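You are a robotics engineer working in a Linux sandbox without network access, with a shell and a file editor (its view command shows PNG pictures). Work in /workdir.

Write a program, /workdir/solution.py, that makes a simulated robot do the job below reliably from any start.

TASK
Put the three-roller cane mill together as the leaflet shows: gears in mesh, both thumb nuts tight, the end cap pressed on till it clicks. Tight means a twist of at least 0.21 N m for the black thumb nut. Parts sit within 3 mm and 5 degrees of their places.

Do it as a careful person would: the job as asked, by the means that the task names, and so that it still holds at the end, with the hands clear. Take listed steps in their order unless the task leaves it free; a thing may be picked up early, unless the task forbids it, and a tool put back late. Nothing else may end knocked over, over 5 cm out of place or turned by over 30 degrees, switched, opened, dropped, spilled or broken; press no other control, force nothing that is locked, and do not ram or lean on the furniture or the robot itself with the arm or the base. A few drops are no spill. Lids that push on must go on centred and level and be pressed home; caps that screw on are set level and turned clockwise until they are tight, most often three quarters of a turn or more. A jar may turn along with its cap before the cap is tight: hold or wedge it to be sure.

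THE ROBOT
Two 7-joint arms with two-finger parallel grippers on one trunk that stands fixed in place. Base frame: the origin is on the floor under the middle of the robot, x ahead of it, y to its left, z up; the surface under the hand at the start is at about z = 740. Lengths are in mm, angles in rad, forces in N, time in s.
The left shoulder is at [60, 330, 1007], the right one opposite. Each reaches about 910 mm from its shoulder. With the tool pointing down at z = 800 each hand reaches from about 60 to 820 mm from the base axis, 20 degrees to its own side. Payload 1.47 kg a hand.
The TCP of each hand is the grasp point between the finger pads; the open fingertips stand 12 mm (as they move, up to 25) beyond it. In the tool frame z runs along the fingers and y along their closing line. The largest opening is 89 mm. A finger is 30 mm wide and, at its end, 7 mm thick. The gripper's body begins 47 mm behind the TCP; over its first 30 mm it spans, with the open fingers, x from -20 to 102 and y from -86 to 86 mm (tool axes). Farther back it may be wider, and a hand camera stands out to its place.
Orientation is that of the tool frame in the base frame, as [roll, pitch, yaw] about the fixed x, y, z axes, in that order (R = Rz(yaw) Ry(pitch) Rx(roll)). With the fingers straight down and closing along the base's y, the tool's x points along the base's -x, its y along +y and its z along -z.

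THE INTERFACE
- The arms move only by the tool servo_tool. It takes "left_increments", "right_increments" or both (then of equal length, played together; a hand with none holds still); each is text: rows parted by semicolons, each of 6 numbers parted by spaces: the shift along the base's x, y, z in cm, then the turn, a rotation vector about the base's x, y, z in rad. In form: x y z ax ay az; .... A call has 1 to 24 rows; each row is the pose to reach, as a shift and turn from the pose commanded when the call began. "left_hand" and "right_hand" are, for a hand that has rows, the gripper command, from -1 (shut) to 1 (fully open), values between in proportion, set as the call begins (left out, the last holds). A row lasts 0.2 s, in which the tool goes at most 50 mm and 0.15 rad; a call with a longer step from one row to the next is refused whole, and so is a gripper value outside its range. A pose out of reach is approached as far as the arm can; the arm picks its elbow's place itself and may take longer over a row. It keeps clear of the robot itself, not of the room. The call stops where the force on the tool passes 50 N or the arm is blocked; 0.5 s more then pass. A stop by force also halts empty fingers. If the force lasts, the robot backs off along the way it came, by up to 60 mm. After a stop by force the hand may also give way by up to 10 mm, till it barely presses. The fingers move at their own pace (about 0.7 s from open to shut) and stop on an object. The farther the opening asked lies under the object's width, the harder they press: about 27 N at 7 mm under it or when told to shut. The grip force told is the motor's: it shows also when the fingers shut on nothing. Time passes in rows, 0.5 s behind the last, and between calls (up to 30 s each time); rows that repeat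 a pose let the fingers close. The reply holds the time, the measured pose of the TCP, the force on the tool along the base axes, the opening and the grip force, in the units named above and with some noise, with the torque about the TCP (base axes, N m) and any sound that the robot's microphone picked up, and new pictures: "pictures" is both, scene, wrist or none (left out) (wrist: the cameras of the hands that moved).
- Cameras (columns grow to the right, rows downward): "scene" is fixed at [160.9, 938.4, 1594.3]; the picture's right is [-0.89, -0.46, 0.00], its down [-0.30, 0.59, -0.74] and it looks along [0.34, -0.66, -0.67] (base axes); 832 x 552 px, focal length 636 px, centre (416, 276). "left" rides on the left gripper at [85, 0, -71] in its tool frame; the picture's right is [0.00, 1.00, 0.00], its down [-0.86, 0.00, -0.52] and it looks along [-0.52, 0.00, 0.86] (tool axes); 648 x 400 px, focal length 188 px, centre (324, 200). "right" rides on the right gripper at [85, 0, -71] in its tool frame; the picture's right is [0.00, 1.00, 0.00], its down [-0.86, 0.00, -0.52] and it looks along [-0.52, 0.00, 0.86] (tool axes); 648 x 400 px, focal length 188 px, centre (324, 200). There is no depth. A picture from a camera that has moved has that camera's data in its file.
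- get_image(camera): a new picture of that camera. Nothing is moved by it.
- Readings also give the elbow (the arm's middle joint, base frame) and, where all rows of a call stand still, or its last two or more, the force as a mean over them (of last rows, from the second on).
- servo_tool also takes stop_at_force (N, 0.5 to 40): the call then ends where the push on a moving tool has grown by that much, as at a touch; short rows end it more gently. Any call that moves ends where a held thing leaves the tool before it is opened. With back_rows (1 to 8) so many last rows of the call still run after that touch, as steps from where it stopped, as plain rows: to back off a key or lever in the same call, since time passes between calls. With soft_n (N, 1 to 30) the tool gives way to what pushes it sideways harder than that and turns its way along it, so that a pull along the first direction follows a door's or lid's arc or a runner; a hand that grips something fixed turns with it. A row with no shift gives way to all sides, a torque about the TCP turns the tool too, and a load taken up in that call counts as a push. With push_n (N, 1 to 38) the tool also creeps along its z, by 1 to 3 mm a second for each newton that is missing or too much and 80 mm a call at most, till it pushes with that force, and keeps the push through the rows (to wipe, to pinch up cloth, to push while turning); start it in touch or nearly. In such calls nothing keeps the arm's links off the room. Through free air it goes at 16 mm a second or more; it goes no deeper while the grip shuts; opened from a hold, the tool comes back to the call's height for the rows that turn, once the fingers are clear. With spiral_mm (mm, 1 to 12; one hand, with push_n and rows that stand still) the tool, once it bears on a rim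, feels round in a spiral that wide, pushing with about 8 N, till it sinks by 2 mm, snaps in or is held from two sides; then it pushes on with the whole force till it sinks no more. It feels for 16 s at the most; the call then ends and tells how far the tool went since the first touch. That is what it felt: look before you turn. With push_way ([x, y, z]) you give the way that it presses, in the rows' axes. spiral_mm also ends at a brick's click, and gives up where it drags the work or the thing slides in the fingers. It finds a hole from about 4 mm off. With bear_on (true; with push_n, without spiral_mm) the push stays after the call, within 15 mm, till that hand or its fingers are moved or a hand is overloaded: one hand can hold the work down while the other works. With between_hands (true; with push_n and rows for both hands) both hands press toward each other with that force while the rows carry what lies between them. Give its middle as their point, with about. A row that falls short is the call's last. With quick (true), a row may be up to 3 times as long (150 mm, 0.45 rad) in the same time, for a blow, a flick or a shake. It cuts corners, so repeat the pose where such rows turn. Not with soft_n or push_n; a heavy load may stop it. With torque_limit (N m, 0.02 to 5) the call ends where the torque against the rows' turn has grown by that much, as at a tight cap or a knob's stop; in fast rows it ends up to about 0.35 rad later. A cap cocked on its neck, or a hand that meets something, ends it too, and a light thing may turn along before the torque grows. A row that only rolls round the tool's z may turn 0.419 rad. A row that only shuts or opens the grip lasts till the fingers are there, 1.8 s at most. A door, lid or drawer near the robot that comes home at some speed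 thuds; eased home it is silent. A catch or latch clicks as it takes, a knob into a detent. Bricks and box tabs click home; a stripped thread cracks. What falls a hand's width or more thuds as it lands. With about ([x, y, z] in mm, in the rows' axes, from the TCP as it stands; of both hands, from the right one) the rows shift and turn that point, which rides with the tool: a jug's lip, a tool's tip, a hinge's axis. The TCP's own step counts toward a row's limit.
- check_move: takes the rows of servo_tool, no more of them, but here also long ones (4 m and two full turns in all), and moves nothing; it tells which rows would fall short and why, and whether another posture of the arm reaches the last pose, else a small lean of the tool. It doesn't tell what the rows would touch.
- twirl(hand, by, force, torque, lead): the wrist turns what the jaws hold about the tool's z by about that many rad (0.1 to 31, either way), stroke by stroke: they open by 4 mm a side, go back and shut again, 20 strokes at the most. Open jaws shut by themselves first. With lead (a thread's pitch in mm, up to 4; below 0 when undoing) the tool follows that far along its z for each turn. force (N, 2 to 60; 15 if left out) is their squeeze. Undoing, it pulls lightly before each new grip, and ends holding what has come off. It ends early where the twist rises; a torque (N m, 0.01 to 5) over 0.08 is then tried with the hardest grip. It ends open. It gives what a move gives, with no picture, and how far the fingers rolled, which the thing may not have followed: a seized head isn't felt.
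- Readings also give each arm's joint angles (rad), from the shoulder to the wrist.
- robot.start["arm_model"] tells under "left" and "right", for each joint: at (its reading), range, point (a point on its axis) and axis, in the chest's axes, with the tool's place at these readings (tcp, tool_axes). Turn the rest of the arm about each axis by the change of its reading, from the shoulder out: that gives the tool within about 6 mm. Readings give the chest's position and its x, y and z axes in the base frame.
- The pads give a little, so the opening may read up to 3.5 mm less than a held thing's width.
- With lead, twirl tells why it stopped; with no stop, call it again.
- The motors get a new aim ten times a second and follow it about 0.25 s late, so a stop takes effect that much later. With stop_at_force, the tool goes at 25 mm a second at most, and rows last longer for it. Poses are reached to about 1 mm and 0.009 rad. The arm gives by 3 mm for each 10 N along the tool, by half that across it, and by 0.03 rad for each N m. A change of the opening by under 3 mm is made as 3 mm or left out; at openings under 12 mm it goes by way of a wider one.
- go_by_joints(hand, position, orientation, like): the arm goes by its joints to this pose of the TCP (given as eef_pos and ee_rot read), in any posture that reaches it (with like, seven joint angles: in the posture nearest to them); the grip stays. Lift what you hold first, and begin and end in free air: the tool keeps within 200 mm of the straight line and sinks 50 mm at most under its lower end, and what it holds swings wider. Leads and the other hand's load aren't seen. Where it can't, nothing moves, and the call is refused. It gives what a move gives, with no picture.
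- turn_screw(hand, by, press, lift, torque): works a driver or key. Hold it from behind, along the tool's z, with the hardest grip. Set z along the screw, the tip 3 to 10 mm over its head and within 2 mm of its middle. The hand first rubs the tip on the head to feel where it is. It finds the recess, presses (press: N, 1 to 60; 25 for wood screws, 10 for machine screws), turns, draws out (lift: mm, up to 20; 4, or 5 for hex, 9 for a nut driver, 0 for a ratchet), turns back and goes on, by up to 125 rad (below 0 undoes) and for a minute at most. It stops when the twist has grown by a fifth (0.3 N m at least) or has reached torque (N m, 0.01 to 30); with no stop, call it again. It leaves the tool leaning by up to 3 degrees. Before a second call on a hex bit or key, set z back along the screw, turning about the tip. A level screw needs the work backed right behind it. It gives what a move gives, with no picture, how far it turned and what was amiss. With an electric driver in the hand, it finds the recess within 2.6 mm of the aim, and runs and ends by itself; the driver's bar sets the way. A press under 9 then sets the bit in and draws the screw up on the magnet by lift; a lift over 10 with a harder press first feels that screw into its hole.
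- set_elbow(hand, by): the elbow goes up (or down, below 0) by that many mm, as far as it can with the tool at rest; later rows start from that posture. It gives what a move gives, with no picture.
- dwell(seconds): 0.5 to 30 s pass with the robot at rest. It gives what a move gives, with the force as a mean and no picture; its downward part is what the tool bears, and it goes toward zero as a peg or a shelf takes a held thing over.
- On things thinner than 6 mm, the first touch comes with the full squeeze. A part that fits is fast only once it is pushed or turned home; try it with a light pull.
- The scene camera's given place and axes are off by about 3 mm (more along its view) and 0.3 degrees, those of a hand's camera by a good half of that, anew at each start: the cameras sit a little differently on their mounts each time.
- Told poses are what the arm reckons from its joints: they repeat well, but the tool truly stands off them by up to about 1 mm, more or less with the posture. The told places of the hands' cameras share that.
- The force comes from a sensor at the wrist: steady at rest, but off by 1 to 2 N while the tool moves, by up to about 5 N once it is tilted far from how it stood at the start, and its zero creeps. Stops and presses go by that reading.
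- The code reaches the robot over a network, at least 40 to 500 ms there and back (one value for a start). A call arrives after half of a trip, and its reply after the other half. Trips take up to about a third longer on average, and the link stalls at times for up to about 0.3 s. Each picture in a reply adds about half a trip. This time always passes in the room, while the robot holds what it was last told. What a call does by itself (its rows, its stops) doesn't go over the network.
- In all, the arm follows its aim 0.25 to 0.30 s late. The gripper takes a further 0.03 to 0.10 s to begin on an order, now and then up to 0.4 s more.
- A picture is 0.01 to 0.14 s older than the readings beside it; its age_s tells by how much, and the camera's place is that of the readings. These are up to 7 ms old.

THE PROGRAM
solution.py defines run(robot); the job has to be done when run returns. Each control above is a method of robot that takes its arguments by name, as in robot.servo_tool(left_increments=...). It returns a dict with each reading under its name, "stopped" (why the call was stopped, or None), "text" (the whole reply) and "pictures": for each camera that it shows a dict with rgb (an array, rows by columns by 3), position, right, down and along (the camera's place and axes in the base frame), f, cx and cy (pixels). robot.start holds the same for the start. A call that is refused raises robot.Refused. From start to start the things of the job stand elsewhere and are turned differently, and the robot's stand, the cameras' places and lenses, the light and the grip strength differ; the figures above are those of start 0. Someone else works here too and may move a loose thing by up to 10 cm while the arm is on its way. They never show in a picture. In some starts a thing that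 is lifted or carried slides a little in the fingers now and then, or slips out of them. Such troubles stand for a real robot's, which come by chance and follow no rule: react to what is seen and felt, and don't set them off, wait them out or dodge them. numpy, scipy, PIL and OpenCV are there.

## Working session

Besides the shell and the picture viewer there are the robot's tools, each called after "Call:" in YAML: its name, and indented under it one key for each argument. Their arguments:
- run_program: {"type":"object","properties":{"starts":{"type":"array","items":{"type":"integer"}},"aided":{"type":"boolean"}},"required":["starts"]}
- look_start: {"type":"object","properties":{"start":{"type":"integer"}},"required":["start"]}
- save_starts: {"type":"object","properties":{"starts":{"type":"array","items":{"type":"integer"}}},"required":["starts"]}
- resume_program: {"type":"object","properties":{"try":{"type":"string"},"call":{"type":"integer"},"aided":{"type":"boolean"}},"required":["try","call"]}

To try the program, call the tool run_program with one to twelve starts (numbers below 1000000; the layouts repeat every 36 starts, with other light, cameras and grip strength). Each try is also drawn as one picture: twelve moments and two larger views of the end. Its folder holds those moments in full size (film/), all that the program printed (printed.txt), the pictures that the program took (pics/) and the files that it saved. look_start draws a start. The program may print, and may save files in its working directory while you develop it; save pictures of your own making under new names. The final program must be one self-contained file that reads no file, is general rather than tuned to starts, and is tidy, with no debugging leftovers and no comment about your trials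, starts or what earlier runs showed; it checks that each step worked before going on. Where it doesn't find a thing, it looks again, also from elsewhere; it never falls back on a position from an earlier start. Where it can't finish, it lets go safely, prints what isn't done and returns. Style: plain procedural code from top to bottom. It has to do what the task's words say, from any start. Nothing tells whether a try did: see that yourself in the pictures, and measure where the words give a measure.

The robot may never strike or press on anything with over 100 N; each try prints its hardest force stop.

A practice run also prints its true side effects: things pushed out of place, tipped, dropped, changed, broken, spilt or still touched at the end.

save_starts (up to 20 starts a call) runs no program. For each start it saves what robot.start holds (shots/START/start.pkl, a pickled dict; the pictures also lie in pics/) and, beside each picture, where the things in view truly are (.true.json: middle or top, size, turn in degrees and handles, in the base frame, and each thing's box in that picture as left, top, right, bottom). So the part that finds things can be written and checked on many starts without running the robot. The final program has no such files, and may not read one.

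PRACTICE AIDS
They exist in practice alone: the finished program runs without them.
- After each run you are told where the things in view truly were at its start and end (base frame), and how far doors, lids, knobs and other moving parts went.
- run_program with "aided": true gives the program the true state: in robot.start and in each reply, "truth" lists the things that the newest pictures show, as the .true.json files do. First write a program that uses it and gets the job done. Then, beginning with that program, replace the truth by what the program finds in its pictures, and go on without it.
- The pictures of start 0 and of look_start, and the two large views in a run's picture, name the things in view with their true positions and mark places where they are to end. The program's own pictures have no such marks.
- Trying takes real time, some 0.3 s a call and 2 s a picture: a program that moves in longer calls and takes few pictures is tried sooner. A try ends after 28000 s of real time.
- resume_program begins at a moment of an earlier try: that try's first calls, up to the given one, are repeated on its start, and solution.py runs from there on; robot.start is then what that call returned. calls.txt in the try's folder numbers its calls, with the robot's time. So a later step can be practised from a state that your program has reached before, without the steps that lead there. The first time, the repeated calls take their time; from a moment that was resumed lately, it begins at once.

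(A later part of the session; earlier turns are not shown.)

View /workdir/v/m.png

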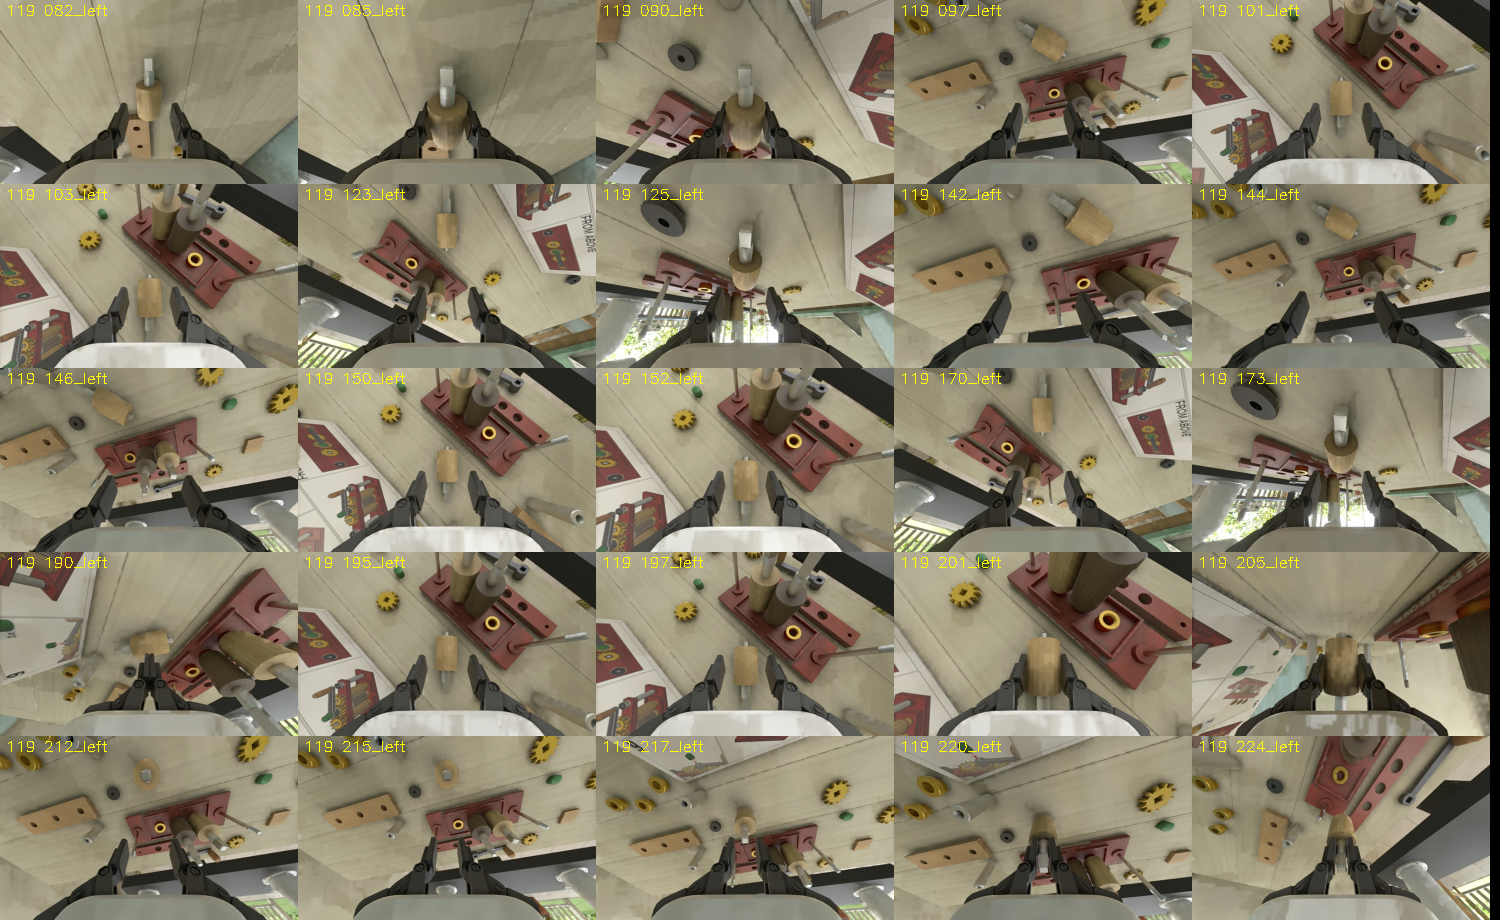

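```bash
cd /workdir; cmp solution.py runs/037_start121/solution.py && cmp solution.py /tmp/final_036.py && echo "tested file in place"; grep -nE "#DEV|open\(|pickle|imwrite|truth|note\(" solution.py; grep -n "^import\|^from\|^TIGHT" solution.py; cat runs/037_*/printed.txt | sort | uniq -c | sort -rn; grep -l slipped runs/037_*/printed.txt | wc -l
```

```text
tested file in place
6:import cv2
7:import numpy as np
8:from numpy.linalg import inv, norm
9:from scipy.spatial.transform import Rotation
14:TIGHT = 0.3   # N m, to which the thumb nuts are turned
     12 The mill is together.
      4 Trying again: the left arm was stopped on its way
      4 Trying again: the gear slipped out of the fingers
      4 Trying again: the fingers met something beside the pale roller
      2 Trying again: the nut lies otherwise than it seemed
      2 Trying again: the bush slipped out of the fingers
      1 Trying again: the pillar is not where it was
      1 Trying again: the nut slipped out of the fingers
      1 Trying again: the nut is not where it was
      1 Trying again: the left arm fell short
      1 Trying again: the dark roller slipped out of the fingers
      1 Trying again: the crank slipped out of the fingers
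      1 Trying again: the cap slipped out of the fingers
      1 Trying again: the cap lies otherwise than it seemed
      1 Trying again: the bush is not where it was
6
```

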